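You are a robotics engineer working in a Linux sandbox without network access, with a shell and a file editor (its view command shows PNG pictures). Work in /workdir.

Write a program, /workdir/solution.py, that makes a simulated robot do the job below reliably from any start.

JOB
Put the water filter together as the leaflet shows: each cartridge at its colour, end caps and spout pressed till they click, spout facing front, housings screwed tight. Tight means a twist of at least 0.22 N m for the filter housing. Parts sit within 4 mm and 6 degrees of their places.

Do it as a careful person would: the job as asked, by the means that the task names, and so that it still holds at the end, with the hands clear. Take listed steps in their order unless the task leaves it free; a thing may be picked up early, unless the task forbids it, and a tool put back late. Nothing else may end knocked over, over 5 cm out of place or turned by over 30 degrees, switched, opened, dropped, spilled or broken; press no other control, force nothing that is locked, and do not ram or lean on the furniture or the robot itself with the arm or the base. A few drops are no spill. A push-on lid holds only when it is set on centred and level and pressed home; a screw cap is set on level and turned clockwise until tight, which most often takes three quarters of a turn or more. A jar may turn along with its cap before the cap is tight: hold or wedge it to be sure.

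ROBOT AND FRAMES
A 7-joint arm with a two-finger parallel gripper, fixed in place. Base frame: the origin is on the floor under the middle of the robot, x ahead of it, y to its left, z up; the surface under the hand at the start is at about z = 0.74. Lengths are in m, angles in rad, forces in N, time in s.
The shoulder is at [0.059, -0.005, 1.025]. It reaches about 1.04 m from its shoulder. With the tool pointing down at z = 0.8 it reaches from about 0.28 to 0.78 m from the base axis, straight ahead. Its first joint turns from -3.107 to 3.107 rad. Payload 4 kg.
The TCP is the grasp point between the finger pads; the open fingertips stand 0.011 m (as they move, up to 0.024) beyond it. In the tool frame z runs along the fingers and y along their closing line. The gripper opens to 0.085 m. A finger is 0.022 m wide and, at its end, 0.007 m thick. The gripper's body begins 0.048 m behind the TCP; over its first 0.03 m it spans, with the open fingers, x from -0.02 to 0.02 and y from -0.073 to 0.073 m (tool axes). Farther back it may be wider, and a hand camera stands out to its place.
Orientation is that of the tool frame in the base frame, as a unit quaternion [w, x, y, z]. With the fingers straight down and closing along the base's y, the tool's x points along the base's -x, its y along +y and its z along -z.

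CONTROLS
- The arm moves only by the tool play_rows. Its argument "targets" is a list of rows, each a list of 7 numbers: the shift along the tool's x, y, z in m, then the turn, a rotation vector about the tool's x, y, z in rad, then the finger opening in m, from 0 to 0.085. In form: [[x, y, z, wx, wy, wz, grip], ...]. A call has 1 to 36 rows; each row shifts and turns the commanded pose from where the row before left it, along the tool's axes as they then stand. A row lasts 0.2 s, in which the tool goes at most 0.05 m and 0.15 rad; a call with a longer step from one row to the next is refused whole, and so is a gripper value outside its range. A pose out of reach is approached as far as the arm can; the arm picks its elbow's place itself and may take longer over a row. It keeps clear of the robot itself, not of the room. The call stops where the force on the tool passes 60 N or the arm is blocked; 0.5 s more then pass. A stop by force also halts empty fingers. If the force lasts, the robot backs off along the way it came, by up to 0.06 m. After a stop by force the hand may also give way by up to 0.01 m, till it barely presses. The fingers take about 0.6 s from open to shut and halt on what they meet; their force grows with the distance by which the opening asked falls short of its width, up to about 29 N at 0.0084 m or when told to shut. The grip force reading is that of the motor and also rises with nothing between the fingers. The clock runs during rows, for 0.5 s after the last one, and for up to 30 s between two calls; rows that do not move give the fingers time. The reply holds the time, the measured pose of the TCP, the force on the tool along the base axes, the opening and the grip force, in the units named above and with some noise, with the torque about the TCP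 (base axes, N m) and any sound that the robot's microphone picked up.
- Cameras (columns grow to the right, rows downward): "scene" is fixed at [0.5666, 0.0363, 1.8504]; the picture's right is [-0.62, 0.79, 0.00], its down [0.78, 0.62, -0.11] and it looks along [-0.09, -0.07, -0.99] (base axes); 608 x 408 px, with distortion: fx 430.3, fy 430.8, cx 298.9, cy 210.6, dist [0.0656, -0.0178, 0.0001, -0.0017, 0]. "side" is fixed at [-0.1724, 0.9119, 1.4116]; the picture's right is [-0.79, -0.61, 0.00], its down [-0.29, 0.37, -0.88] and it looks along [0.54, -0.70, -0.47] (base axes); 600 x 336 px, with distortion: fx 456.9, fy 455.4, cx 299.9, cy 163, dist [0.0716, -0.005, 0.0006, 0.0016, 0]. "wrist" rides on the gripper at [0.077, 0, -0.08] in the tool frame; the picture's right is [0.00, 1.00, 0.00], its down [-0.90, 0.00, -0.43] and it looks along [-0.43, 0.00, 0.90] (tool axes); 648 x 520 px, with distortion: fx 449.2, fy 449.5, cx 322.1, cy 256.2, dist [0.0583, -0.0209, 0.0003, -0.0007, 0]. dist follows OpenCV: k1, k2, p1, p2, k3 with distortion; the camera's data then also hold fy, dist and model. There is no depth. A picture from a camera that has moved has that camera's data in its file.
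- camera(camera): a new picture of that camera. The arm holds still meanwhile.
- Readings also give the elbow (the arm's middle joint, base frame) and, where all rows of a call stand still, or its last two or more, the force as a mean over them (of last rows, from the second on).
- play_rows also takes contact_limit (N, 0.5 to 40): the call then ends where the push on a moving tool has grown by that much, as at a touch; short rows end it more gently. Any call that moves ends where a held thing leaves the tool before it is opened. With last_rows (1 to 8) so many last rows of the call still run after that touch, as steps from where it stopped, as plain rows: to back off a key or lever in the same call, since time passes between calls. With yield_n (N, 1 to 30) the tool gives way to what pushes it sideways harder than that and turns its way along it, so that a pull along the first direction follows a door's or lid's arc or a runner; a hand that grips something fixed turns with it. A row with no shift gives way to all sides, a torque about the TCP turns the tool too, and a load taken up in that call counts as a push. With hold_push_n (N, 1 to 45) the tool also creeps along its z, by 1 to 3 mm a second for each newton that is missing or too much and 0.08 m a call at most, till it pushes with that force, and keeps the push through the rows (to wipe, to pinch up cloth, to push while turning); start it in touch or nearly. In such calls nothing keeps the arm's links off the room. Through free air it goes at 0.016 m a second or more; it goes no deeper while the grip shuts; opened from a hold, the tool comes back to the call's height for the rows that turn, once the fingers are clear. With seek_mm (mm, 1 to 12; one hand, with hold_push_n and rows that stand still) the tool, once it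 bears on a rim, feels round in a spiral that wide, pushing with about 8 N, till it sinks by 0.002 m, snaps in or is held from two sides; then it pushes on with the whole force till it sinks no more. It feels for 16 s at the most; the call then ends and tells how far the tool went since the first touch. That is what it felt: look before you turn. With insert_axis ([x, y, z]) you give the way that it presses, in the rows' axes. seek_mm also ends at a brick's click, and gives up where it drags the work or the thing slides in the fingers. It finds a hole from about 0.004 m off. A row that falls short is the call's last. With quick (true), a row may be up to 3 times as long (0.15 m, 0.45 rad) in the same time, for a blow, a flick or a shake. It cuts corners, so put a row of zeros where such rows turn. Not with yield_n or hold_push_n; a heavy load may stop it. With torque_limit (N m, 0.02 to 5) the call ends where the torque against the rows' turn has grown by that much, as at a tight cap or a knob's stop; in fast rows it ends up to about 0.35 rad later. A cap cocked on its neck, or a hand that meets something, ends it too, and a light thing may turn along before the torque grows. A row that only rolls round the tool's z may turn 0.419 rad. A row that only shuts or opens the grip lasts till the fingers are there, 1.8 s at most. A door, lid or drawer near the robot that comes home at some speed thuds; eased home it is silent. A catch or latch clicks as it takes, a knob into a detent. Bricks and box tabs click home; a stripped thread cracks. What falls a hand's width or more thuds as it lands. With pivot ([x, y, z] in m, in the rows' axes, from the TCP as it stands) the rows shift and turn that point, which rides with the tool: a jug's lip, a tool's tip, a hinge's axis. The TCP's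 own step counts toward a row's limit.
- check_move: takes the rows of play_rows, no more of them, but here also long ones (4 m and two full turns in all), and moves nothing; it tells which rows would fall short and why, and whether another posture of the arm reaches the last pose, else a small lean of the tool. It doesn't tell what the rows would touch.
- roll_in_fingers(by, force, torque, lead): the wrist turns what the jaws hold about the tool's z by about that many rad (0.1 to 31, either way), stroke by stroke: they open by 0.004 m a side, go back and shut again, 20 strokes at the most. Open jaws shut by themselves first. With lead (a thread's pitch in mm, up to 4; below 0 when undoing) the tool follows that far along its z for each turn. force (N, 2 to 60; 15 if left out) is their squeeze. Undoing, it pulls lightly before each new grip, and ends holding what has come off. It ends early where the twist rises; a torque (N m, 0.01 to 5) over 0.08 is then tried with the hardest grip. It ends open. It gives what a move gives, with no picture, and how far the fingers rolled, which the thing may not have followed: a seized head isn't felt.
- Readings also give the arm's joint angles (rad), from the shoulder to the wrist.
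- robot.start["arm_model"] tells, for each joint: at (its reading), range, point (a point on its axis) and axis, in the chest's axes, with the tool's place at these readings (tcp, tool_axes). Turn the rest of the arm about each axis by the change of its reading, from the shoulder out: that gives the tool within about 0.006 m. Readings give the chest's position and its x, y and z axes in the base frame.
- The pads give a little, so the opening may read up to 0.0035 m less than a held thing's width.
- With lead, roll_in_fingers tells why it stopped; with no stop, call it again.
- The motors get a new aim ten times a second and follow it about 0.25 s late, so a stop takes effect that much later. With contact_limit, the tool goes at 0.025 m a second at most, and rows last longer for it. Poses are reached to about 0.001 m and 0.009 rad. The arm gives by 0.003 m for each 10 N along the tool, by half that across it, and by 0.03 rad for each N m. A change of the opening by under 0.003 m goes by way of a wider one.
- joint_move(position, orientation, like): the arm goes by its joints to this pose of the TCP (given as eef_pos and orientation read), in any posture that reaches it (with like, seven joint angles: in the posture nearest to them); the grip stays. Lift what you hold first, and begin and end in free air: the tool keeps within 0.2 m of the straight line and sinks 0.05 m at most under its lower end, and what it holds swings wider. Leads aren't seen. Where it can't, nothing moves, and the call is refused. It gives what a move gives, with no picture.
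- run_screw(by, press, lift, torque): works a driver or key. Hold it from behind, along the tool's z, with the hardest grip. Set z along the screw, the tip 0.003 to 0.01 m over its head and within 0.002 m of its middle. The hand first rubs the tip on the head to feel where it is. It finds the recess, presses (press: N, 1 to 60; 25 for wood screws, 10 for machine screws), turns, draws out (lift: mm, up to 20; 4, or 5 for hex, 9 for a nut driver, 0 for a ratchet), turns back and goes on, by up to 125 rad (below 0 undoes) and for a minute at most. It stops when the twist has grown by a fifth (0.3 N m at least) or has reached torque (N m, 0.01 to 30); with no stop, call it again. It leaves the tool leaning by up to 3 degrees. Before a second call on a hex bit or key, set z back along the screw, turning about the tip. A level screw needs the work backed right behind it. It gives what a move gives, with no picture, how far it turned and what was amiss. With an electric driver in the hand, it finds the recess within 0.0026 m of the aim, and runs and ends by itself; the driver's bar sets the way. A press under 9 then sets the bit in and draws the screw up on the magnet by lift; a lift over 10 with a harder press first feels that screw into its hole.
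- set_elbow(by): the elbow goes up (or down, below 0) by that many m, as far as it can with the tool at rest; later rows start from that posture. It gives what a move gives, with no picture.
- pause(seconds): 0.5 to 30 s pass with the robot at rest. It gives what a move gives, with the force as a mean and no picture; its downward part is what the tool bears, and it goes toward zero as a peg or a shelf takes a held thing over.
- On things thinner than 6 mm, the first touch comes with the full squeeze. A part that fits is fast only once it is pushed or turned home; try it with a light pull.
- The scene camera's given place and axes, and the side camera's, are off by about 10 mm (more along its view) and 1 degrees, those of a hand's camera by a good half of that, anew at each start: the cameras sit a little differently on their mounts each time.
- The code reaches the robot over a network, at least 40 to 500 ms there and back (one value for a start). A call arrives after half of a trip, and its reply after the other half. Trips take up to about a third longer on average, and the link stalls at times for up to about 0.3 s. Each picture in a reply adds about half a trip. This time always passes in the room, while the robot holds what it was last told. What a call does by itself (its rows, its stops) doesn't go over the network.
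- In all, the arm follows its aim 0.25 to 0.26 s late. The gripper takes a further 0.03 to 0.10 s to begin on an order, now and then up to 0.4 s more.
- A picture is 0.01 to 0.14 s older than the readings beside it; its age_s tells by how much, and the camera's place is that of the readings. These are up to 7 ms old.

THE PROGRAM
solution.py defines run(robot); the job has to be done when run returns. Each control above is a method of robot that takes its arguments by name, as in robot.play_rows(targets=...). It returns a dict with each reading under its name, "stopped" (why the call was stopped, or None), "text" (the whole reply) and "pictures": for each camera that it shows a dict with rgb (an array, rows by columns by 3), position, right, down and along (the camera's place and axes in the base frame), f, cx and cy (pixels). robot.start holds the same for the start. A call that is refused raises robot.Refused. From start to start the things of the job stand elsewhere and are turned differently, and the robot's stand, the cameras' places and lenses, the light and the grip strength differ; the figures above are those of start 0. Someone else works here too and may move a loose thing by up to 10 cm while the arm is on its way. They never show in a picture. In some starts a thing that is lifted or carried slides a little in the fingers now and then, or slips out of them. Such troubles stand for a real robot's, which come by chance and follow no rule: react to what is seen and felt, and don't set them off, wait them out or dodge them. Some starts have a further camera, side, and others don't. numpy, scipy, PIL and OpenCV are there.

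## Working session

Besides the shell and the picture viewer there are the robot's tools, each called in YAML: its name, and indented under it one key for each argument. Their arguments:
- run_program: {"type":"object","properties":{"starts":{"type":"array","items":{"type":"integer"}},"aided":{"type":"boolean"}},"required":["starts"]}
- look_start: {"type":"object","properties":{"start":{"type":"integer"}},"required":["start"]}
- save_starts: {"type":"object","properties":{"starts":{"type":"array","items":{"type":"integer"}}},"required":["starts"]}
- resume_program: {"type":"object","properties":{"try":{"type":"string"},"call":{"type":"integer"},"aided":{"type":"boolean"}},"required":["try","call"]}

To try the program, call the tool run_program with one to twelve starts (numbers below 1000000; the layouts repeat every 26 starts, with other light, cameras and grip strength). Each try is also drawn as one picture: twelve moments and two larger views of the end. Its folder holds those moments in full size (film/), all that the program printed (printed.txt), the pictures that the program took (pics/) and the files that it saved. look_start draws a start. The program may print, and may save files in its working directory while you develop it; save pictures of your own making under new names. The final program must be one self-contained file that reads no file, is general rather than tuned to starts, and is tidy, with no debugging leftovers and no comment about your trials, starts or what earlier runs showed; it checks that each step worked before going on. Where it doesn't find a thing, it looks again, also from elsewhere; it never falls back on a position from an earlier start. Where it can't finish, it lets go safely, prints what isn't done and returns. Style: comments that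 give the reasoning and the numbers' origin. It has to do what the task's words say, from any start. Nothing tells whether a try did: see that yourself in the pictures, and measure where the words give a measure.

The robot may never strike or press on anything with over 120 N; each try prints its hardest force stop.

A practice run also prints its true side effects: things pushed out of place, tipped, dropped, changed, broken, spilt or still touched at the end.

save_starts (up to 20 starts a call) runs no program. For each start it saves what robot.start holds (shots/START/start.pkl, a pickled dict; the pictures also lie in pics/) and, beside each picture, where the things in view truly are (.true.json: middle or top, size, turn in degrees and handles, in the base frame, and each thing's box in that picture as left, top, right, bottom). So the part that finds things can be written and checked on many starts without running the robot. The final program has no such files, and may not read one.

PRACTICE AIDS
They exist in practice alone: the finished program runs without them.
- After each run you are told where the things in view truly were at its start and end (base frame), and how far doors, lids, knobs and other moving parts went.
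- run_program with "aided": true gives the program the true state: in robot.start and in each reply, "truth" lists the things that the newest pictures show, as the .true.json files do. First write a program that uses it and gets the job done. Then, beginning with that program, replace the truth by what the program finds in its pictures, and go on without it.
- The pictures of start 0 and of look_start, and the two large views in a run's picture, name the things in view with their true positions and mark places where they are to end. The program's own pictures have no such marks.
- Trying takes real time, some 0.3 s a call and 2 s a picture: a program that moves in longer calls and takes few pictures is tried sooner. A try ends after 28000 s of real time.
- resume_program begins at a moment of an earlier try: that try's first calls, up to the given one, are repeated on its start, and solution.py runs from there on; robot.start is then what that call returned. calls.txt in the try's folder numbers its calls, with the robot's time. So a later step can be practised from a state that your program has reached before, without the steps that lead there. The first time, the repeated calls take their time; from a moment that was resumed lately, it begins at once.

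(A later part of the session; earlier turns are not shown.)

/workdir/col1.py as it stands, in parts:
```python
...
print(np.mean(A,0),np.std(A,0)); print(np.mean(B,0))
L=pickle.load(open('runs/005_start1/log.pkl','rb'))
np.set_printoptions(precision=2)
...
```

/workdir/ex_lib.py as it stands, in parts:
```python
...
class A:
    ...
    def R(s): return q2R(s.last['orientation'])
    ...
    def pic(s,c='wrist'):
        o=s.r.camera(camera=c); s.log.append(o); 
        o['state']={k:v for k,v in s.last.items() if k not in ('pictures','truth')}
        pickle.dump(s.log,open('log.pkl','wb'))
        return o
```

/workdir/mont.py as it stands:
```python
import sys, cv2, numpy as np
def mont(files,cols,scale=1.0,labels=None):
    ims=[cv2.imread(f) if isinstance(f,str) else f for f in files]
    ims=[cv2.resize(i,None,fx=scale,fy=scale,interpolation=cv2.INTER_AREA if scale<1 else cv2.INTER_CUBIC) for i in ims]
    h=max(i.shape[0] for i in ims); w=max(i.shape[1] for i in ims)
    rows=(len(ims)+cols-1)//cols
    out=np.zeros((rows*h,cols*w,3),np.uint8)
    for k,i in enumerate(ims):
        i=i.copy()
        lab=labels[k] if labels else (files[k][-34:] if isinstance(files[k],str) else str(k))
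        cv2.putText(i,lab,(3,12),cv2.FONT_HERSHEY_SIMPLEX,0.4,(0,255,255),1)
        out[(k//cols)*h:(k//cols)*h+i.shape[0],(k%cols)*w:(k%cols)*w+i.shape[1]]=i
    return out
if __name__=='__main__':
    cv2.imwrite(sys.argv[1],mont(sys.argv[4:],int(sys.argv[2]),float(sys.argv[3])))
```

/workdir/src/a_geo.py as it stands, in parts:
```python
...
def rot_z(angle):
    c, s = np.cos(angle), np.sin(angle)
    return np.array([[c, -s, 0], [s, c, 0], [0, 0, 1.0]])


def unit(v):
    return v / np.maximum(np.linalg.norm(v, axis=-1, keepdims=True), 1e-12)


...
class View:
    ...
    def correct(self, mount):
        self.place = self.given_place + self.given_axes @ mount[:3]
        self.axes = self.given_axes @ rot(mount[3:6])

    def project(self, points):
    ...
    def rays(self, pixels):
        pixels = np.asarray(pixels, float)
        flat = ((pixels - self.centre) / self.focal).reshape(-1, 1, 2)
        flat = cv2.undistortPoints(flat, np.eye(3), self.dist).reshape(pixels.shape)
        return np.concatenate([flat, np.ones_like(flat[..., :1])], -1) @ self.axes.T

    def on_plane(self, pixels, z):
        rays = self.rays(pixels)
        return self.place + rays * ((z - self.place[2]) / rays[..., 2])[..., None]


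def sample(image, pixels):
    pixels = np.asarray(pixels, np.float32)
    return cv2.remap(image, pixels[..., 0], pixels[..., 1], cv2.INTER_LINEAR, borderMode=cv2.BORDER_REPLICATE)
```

View /workdir/v/a.png

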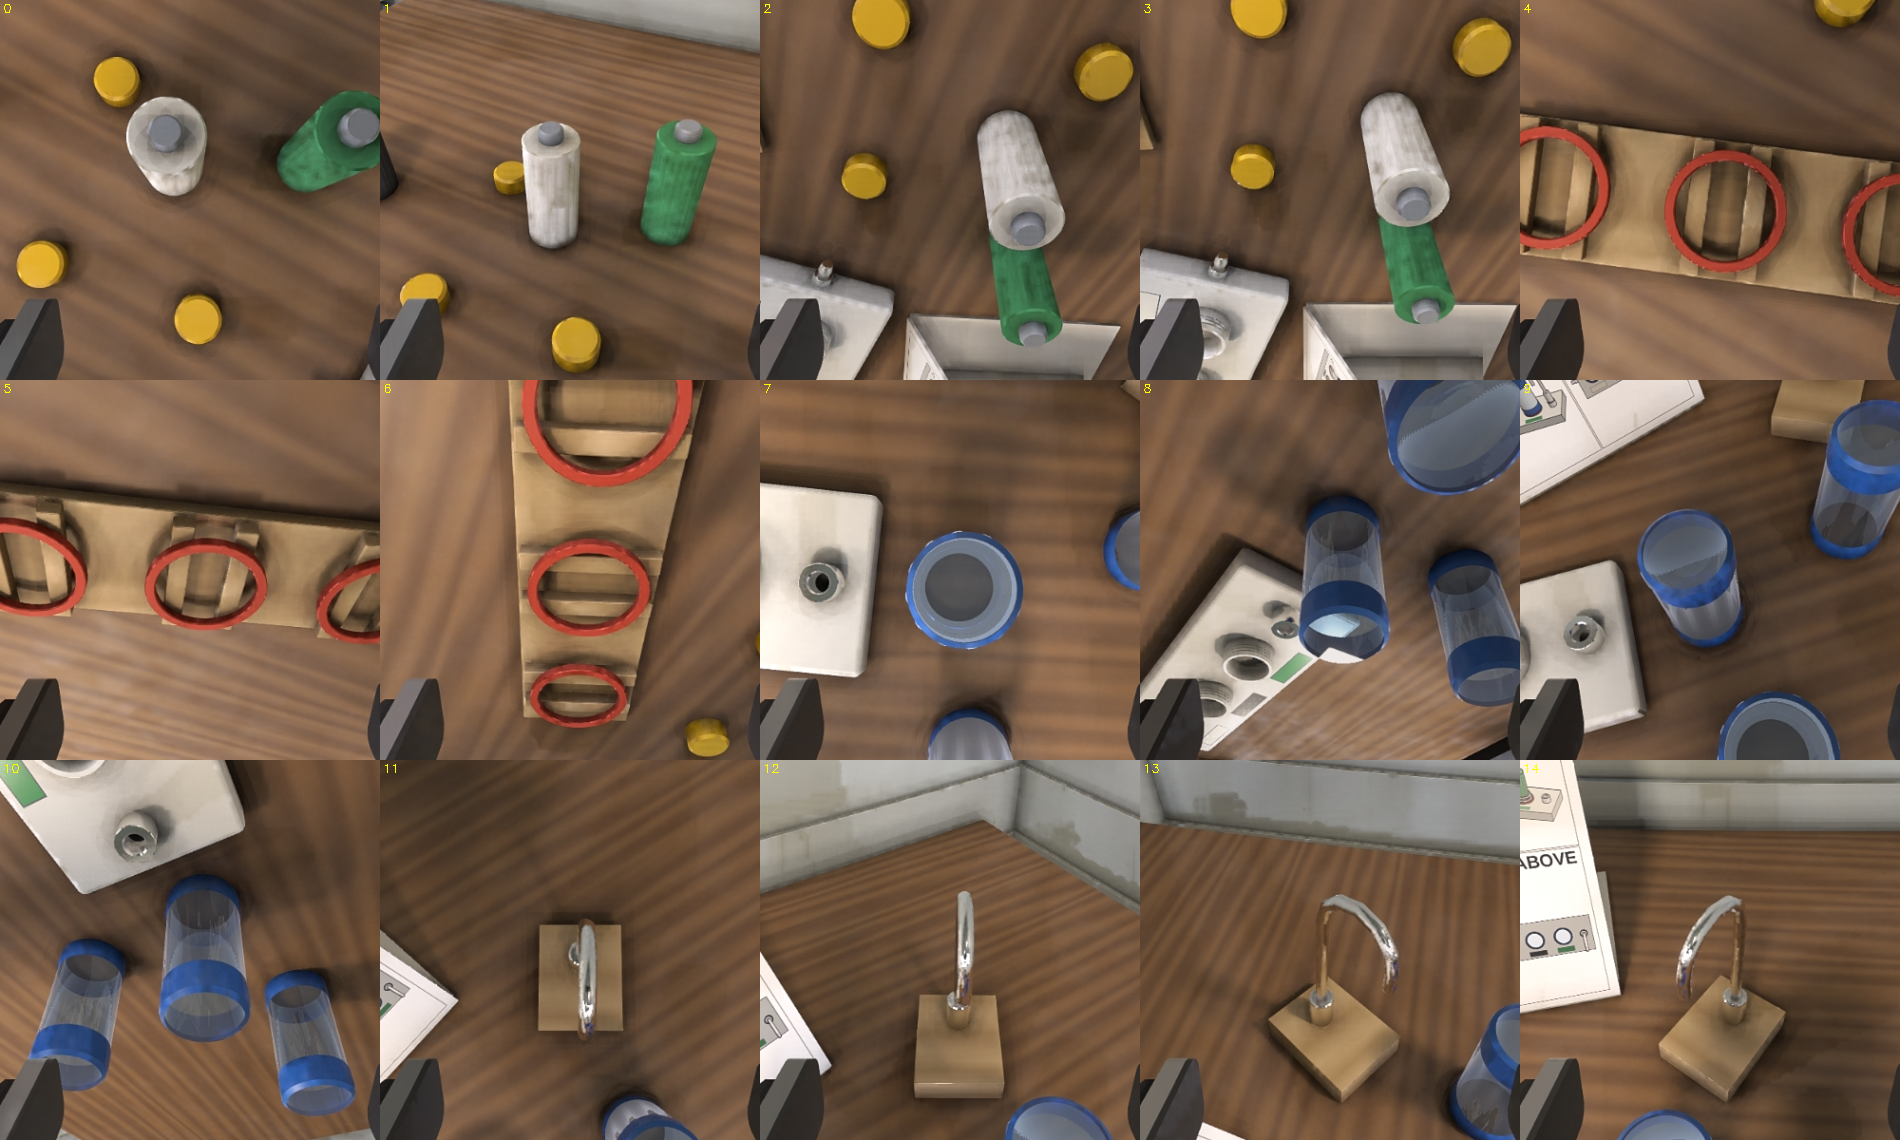

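View /workdir/v/b.png

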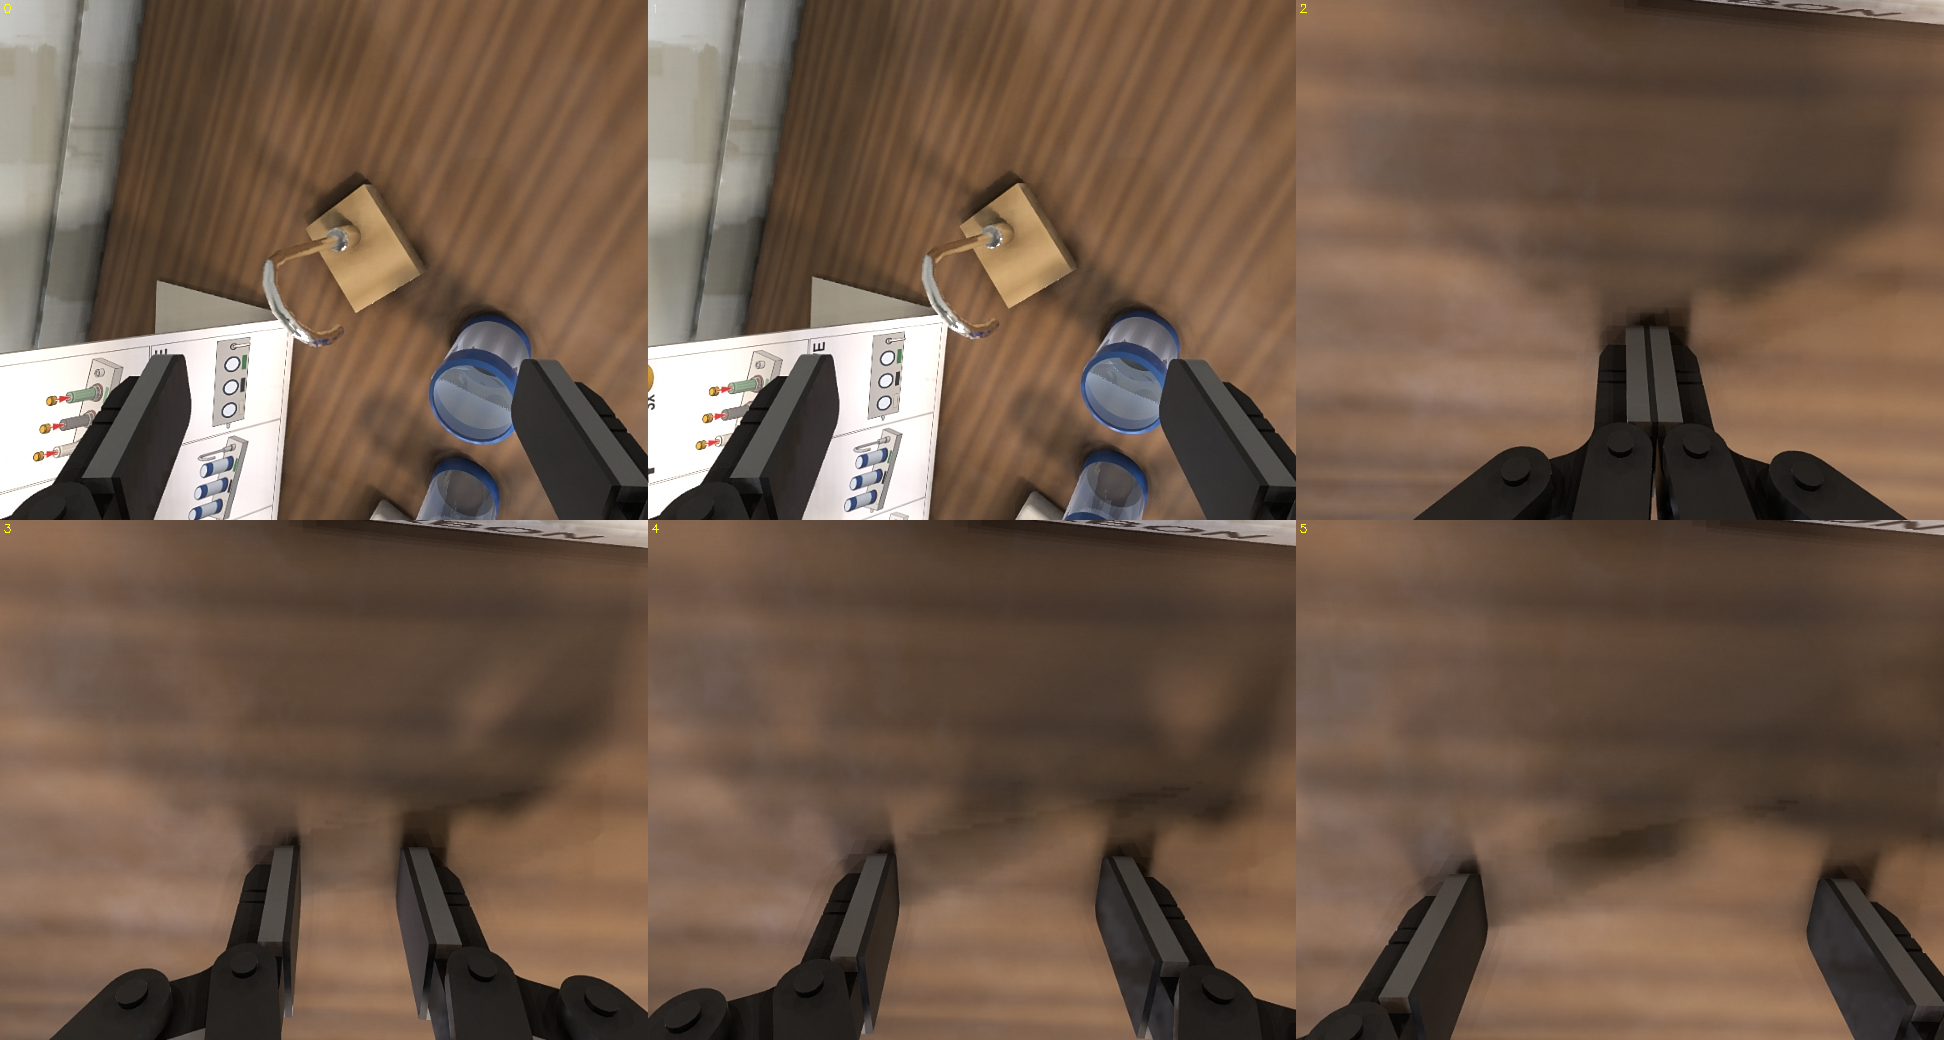

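```bash
cd /workdir
cat > meas.py <<'E'
import pickle,sys
sys.path.insert(0,'src')
from a_geo import *
from mont import mont
np.set_printoptions(precision=2,suppress=True,linewidth=200)
mount=pickle.load(open('cal_cam.pkl','rb'))[12:18]
def load(run):
    V=[]
    for o in pickle.load(open(f'runs/{run}/log.pkl','rb')):
        if 'wrist' not in o['pictures']: continue
        v=View(o['pictures']['wrist']); v.correct(mount); V.append(v)
    return V
V=load('006_start1'); W=load('004_start1'); X=load('005_start1')
def ramp(x,a,b): return np.clip((x-a)/(b-a),0,1)
def member(v,c):
    n=cv2.GaussianBlur(v.rgb,(0,0),.7)/[118,90,67.]*[1.31,1,.75]; l=np.log(n+.04).astype(np.float32); a=l[...,0]-l[...,1]; b=l[...,2]-l[...,1]
    return {'y':ramp(-b,.55,.95),'r':ramp(a,.42,.68),'g':ramp(-a,.1,.4)*ramp(-b,.1,.25),'b':ramp(b-a,.3,.7),'w':ramp(b-a,-.42,-.24)*ramp(a,-.3,-.1)}[c]
def rings(prof):
    t=np.arange(64)*2*np.pi/64
    return np.vstack([np.c_[r*np.cos(t),r*np.sin(t),0*t+z] for r,z in prof])
def outline(v,P):
    uv=v.project(P); i=cv2.convexHull(uv.astype(np.float32),returnPoints=False)[:,0]; j=np.roll(i,-1)
    d=uv[j]-uv[i]; L=np.linalg.norm(d,axis=1); c=np.r_[0,np.cumsum(L)]; s=np.arange(0,c[-1],2.); k=np.searchsorted(c,s,'right')-1
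    t=(s-c[k])/L[k]; n=unit(np.c_[d[k,1],-d[k,0]]); n*=np.sign(((uv[i[k]]-uv[i].mean(0))*n).sum(1))[:,None]
    return i[k],j[k],t[:,None],n
def edges(v,m,u,n,reach):
    ts=np.arange(-reach-4,reach+4.01,.5); px=u[:,None]+ts[None,:,None]*n[:,None]
    drop=-ndimage.gaussian_filter1d(sample(m,px),2,order=1,axis=1)*2
    drop[:,:8]=0;drop[:,-8:]=0
    i=drop.argmax(1); r=np.arange(len(i))
    g=(ndimage.gaussian_filter1d(sample(v.rgb,px),1.2,order=1,axis=1)**2).sum(2)
    t=ts[i]
    for _ in range(3):
        w=g*np.exp(-.5*((ts-t[:,None])/1.2)**2); t=(w*ts).sum(1)/(w.sum(1)+1e-9)
    return u+t[:,None]*n,(drop[r,i]>.12)&(u>4).all(1)&(u<v.size-4).all(1)
def fit(views,c,fn,x0,out,reaches=(8,5,3,2,2)):
    x=np.array(x0,float); M=[member(v,c) for v in views]
    for reach in reaches:
        obs=[]
        for v,m in zip(views,M):
            for q,P in enumerate(fn(x)):
                i,j,t,n=outline(v,P); e,ok=edges(v,m,v.project(P[i]*(1-t)+P[j]*t),n,reach); obs.append((v,q,i[ok],j[ok],t[ok],n[ok],e[ok]))
        def res(x):
            PP=fn(x)
            return np.concatenate([((v.project(PP[q][i]*(1-t)+PP[q][j]*t)-e)*n).sum(1) for v,q,i,j,t,n,e in obs]+[(x-x0)*100])
        x=least_squares(res,x,loss='cauchy',f_scale=max(.3,reach/6),x_scale=1e-3).x
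    print(out,x*1000,len(res(x)),np.median(abs(res(x))).round(2))
    ims=[]
    for v in views:
        PP=fn(x); uv=v.project(np.vstack(PP)); c0=(uv.min(0)+uv.max(0))/2; h=max(np.ptp(uv,axis=0))/2+8; k=380/(2*h)
        im=cv2.warpAffine(v.rgb[...,::-1].astype(np.uint8),np.array([[k,0,190-k*c0[0]],[0,k,190-k*c0[1]]]),(380,380),flags=cv2.INTER_CUBIC)
        for P in PP:
            i,j,t,n=outline(v,P)
            for p in v.project(P[i]*(1-t)+P[j]*t)[::2]: cv2.circle(im,tuple(((p-c0)*k*16+190*16).astype(int)),12,(255,0,255),-1,cv2.LINE_AA,4)
        ims.append(im)
    return ims[:4]
if __name__=='__main__':
    I=[]
    I+=fit([V[0],V[1],V[2],W[7],W[8]],'y',lambda x:[rings([(x[2],0),(x[2],x[3]-x[4]),(x[2]-x[4],x[3])])+[x[0],x[1],.74]],[.601,.307,.014,.014,.0015],'cap')
    I+=fit([V[0],V[1],V[2],V[3],W[7]],'w',lambda x:[rings([(x[2]-x[5],0),(x[2],x[5]),(x[2],x[3]-x[4]),(x[2]-x[4],x[3])])+[x[0],x[1],.74]],[.678,.361,.018,.085,.001,.002],'white')
    I+=fit([V[4],V[5],V[6],W[8]],'r',lambda x:[rings([(x[2]-x[5],x[3]),(x[2],x[3]+x[5]),(x[2],x[4]-x[5]),(x[2]-x[5],x[4])])+[x[0],x[1],.74]],[.466,.413,.029,.016,.021,.001],'gasket')
    I+=fit([V[8],V[9],V[10],W[9],V[7]],'b',lambda x:[rings([(x[2],x[3]),(x[2],x[4]-x[5]),(x[2]-x[5],x[4])])+[x[0],x[1],.74],rings([(x[6],0),(x[6],x[7])])+[x[0],x[1],.74]],[.561,-.17,.028,.088,.11,.002,.028,.015],'housing')
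    cv2.imwrite('v/a.png',mont(I,4,1))
    Rm=np.array([[0,1,0],[-.9027,0,-.4302],[-.4302,0,.9027]]).T
    for k,px,xx in ((17,[(324,443),(216,472),(400,445),(518,476)],.0195),(17,[(332,327),(354,327),(332,421),(305,346),(304,420)],.011),(18,[(243,443),(131,477)],.0195)):
        v=V[k]; R=v.given_axes@Rm.T; p=v.given_place-R@[.077,0,-.08]; c=R.T@(v.place-p); r=v.rays(px)@R
        print((c+r*((xx-c[0])/r[:,0])[:,None])*1000)
E
python3 meas.py
```

```text
cap [600.98 306.77  13.94  13.61   2.34] 432 0.55
white [678.43 361.23  17.99  89.64   6.41   1.22] 901 0.34
gasket [466.41 413.39  28.92  14.76  20.71   0.8 ] 761 0.25
housing [ 561.57 -169.8    27.32   86.35  110.17    4.79   27.62   -2.37] 985 0.49
[[ 19.5   -7.11 -26.41]
 [ 19.5  -23.92 -32.16]
 [ 19.5    5.62 -26.57]
 [ 19.5   23.02 -31.94]]
[[ 11.    -5.16  20.44]
 [ 11.     0.83  20.57]
 [ 11.    -5.49 -13.08]
 [ 11.   -12.11  11.81]
 [ 11.   -11.19 -12.91]]
[[ 19.5  -20.7  -26.57]
 [ 19.5  -36.71 -33.03]]
```

View /workdir/v/a.png

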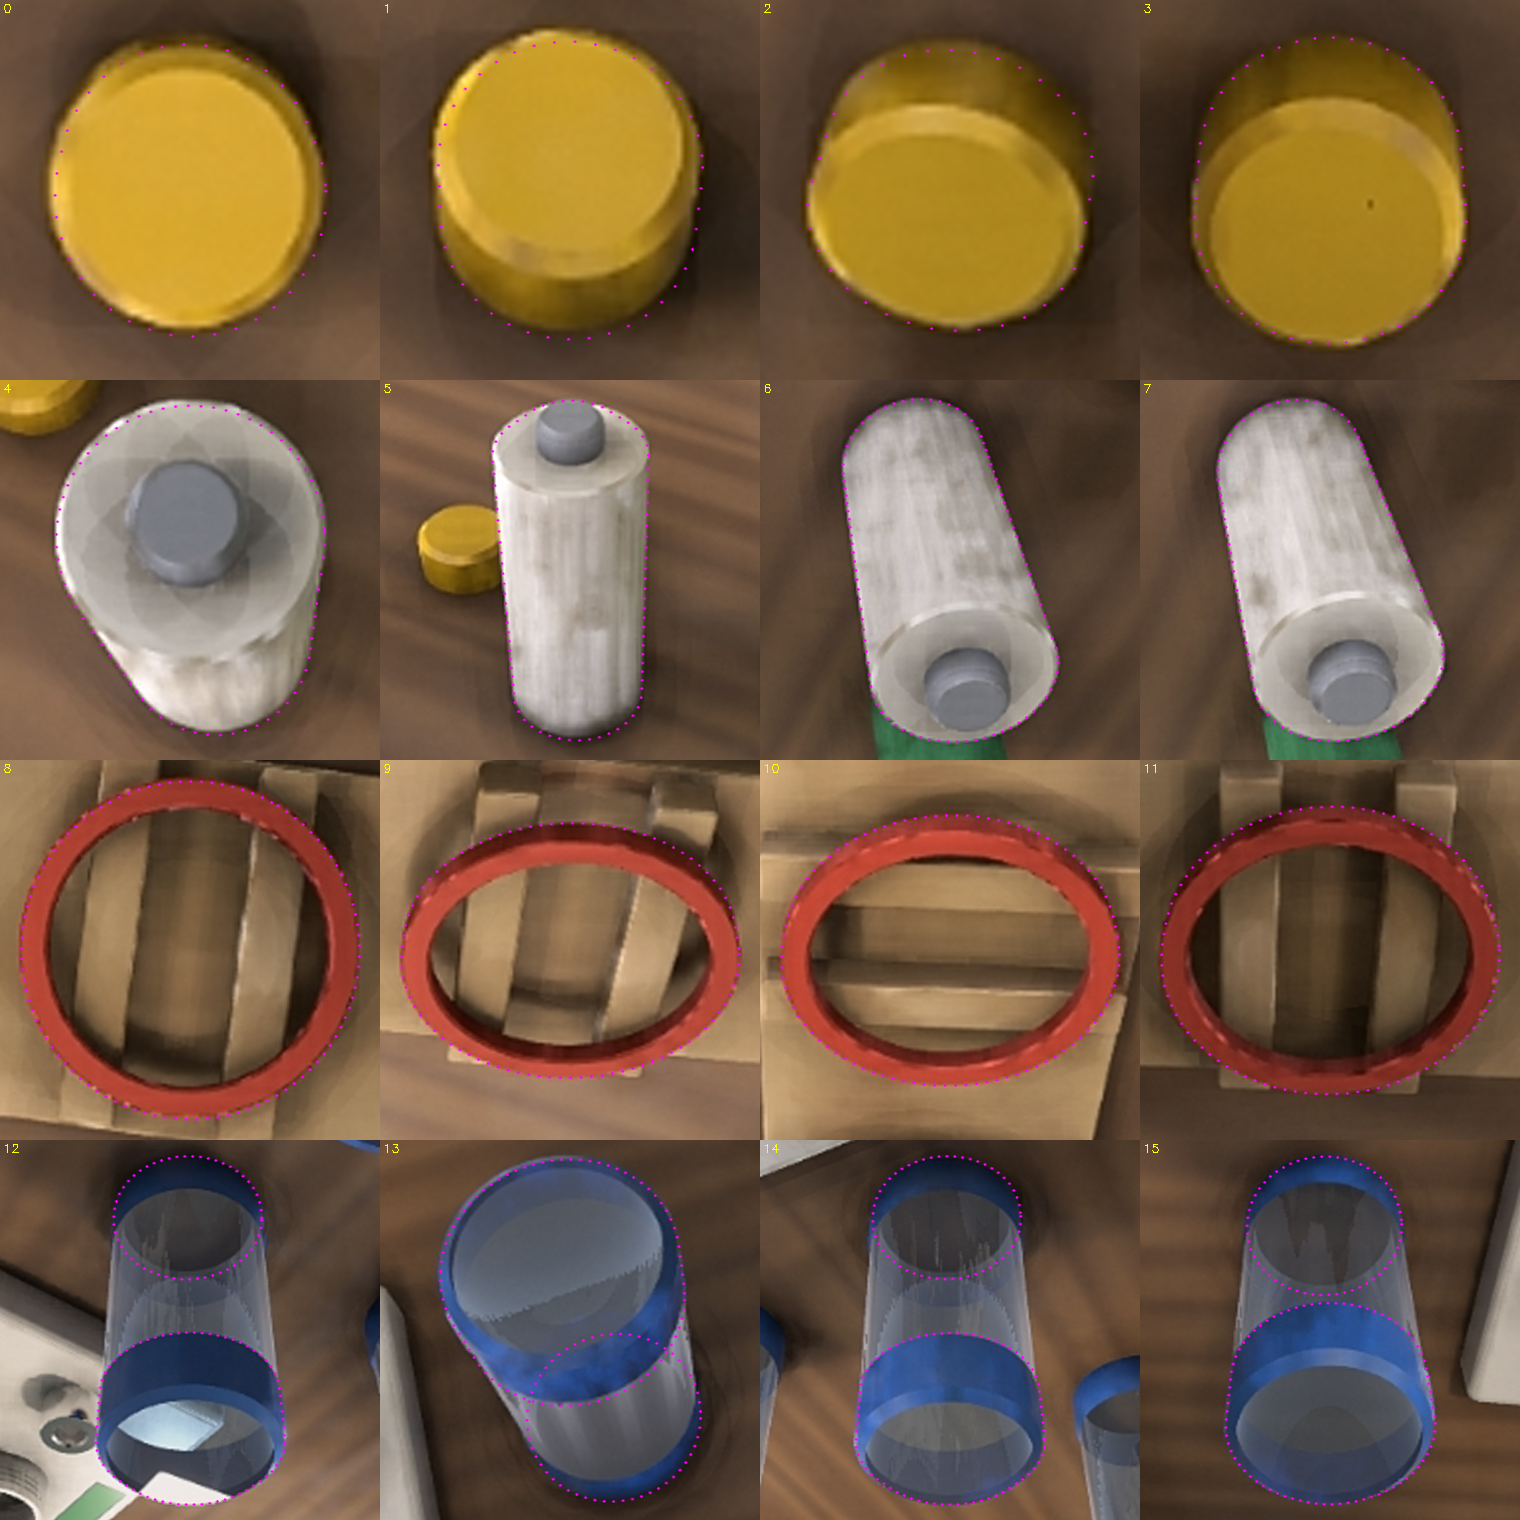

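```bash
cd /workdir; cat > t1.py <<'E'
from meas import *
for k in range(1,27,2):
    a,b=X[k],X[k+1]
    ga,gb=[cv2.cvtColor(v.rgb,cv2.COLOR_RGB2GRAY).astype(np.uint8) for v in (a,b)]
    p=cv2.goodFeaturesToTrack(ga[:330],100,.05,8); q,st,_=cv2.calcOpticalFlowPyrLK(ga,gb,p,None)
    p=p[:,0].astype(float);q=q[:,0]
    pred=b.project(a.on_plane(p,.77))
    print(k,np.median(q-p,0),np.median(q-pred,0))
for vs in ([V[0]],[V[1]],[V[2]],[V[3]],[W[7]],[W[8]],[X[28]]):
    fit(vs,'y',lambda x:[rings([(.014,0),(.014,.012),(.012,.014)])+[x[0],x[1],.74]],[.601,.307],'cap')
    fit(vs,'y',lambda x:[rings([(.014,0),(.014,.012),(.012,.014)])+[x[0],x[1],.74]],[.589,.406],'                            cap2')
E
python3 t1.py
```

```text
1 [-0.14  0.11] [-0.03  0.14]
3 [-0.38  0.02] [-0.01  0.  ]
5 [ 0.29 -0.03] [-0.13  0.02]
7 [ 0.35 -0.02] [-0.    0.02]
9 [-0.08  0.08] [0.05 0.  ]
11 [0.4  0.28] [0.1  0.27]
13 [-0.04 -0.01] [ 0.13 -0.13]
15 [-0.25  0.54] [0.21 0.08]
17 [-0.04 -0.21] [-0.03 -0.03]
19 [-0.64 -0.34] [-0.38 -0.08]
21 [-0.3   0.57] [-0.18  0.62]
23 [0.28 0.  ] [-0.04 -0.12]
25 [ 0.05 -0.46] [-0.  -0.2]
cap [601.74 307.63] 84 0.15
                            cap2 [589.91 407.09] 86 0.15
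cap [601.71 307.54] 90 0.14
                            cap2 [589.61 406.89] 56 0.18
cap [600.92 307.8 ] 79 0.23
                            cap2 [589.22 406.88] 100 0.23
cap [600.96 308.09] 78 0.28
                            cap2 [589.25 407.05] 103 0.25
cap [601.01 306.48] 104 0.21
                            cap2 [589.15 405.59] 99 0.17
cap [600.16 306.87] 88 0.22
                            cap2 [588.28 405.7 ] 79 0.15
cap [602.33 307.78] 45 0.59
                            cap2 [589.29 407.47] 45 0.44
```

```bash
cd /workdir; cat > t1.py <<'E'
from meas import *
def lab(x):
    return [np.array([[.088+sx*.0274,-.0445+sy*.0084,0] for sx in(-1,1) for sy in (-1,1)])@rot_z(-1.66082).T+[x[0],x[1],.7678]]
for n,vs in (('X',X[1:28:3]),('W',[W[5],W[6],W[9]]),('V',[V[8],V[10]])):
    for v in vs: fit([v],'g',lab,[.5773,.0701],n+str(np.round(v.place,2)))
for n,vs in (('X',[X[28]]),('W',[W[7],W[8]]),('V',V[:4])):
    for v in vs: fit([v],'w',lambda x:[rings([(.017,0),(.018,.001),(.018,.084),(.017,.085)])+[x[0],x[1],.74]],[.678,.361],n+' white')
for n,vs in (('X',[X[28]]),('W',[W[8]]),('V',V[4:7])):
    for v in vs: fit([v],'r',lambda x:[rings([(.029,.016),(.029,.021)])+[x[0],x[1],.74]],[.466,.413],n+' gasket')
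E
python3 t1.py
```

```text
X[0.58 0.07 1.11] [578.29  70.47] 92 0.06
X[0.59 0.13 0.99] [577.37  64.99] 73 0.08
X[0.69 0.07 1.01] [578.14  70.51] 107 0.1
X[0.63 0.16 1.02] [577.72  71.01] 88 0.07
X[0.48 0.13 1.01] [576.58  70.22] 107 0.05
X[0.57 0.18 1.02] [577.16  70.84] 89 0.09
X[ 0.64 -0.04  1.02] [577.84  69.65] 122 0.08
X[0.59 0.08 1.02] [577.7   69.27] 102 0.11
X[ 0.39 -0.02  0.93] [576.96  69.79] 155 0.08
W[ 0.57 -0.01  0.98] [576.99  69.53] 147 0.11
W[ 0.43 -0.04  0.9 ] [577.12  69.69] 196 0.14
W[ 0.4  -0.18  1.02] [576.66  69.47] 112 0.07
V[ 0.67 -0.34  1.01] [578.67  68.42] 42 0.1
V[0.66 0.01 1.01] [577.44  70.65] 50 0.04
X white [679.   362.16] 94 0.2
W white [678.58 360.54] 188 0.13
W white [678.77 360.48] 44 0.07
V white [678.95 361.56] 152 0.21
V white [679.92 362.18] 173 0.2
V white [678.   361.66] 197 0.2
V white [678.02 361.87] 191 0.18
X gasket [466.65 414.74] 88 0.28
W gasket [466.27 413.07] 193 0.93
V gasket [466.74 413.86] 206 0.44
V gasket [466.67 413.51] 184 0.75
V gasket [466.32 413.59] 188 0.67
```

```bash
cd /workdir; python3 cal1.py cam >/dev/null; python3 t1.py | tail -17; python3 meas.py | head -4
```

```text
W[ 0.57 -0.01  0.98] [577.51  69.78] 146 0.12
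W[ 0.43 -0.04  0.9 ] [577.6   70.08] 196 0.12
W[ 0.4  -0.18  1.02] [577.34  69.95] 111 0.06
V[ 0.67 -0.34  1.01] [577.61  69.77] 42 0.09
V[0.66 0.01 1.01] [577.29  69.94] 51 0.05
X white [678.32 361.23] 94 0.22
W white [679.06 361.04] 186 0.15
W white [679.88 360.96] 45 0.06
V white [678.6  361.12] 152 0.19
V white [679.31 361.52] 173 0.18
V white [678.5  361.15] 197 0.16
V white [678.49 361.34] 191 0.17
X gasket [466.07 413.74] 88 0.28
W gasket [466.65 413.48] 193 0.81
V gasket [466.45 413.45] 206 0.47
V gasket [466.29 413.08] 183 0.62
V gasket [466.71 413.18] 188 0.55
cap [601.29 307.07  13.91  13.68   1.93] 437 0.17
white [678.63 361.06  17.98  85.08   1.39   2.08] 889 0.19
gasket [466.43 413.41  28.81  15.36  21.5    0.86] 760 0.19
housing [ 561.34 -169.85   27.08   86.9   111.01    4.62   27.65   -0.59] 985 0.2
```

```bash
cd /workdir
cat > t2.py <<'E'
from meas import *
# rectify on the arc's plane
yaw=-36*RAD; u=np.array([np.cos(yaw),np.sin(yaw),0]); s=np.array([.7193,-.336,0])+u*.015
ims=[]
for v in (V[13],V[14],V[15]):
    A,Z=np.meshgrid(np.arange(.03,-.09,-.0002),np.arange(.93,.74,-.0002))
    im=sample(v.rgb,v.project(s+A[...,None]*u+Z[...,None]*UP))[...,::-1].astype(np.uint8).copy()
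    for a in range(20,-90,-20):
        x=(30-a)*5; cv2.line(im,(x,0),(x,950),(0,0,255),1); cv2.putText(im,str(a),(x+2,940),0,.4,(0,255,255))
    for z in range(760,930,20):
        y=(930-z)*5; cv2.line(im,(0,y),(600,y),(0,0,255),1); cv2.putText(im,str(z),(2,y-2),0,.4,(0,255,255))
    ims.append(im)
cv2.imwrite('v/a.png',np.hstack(ims))
E
python3 t2.py
```

```text
(no output)
```

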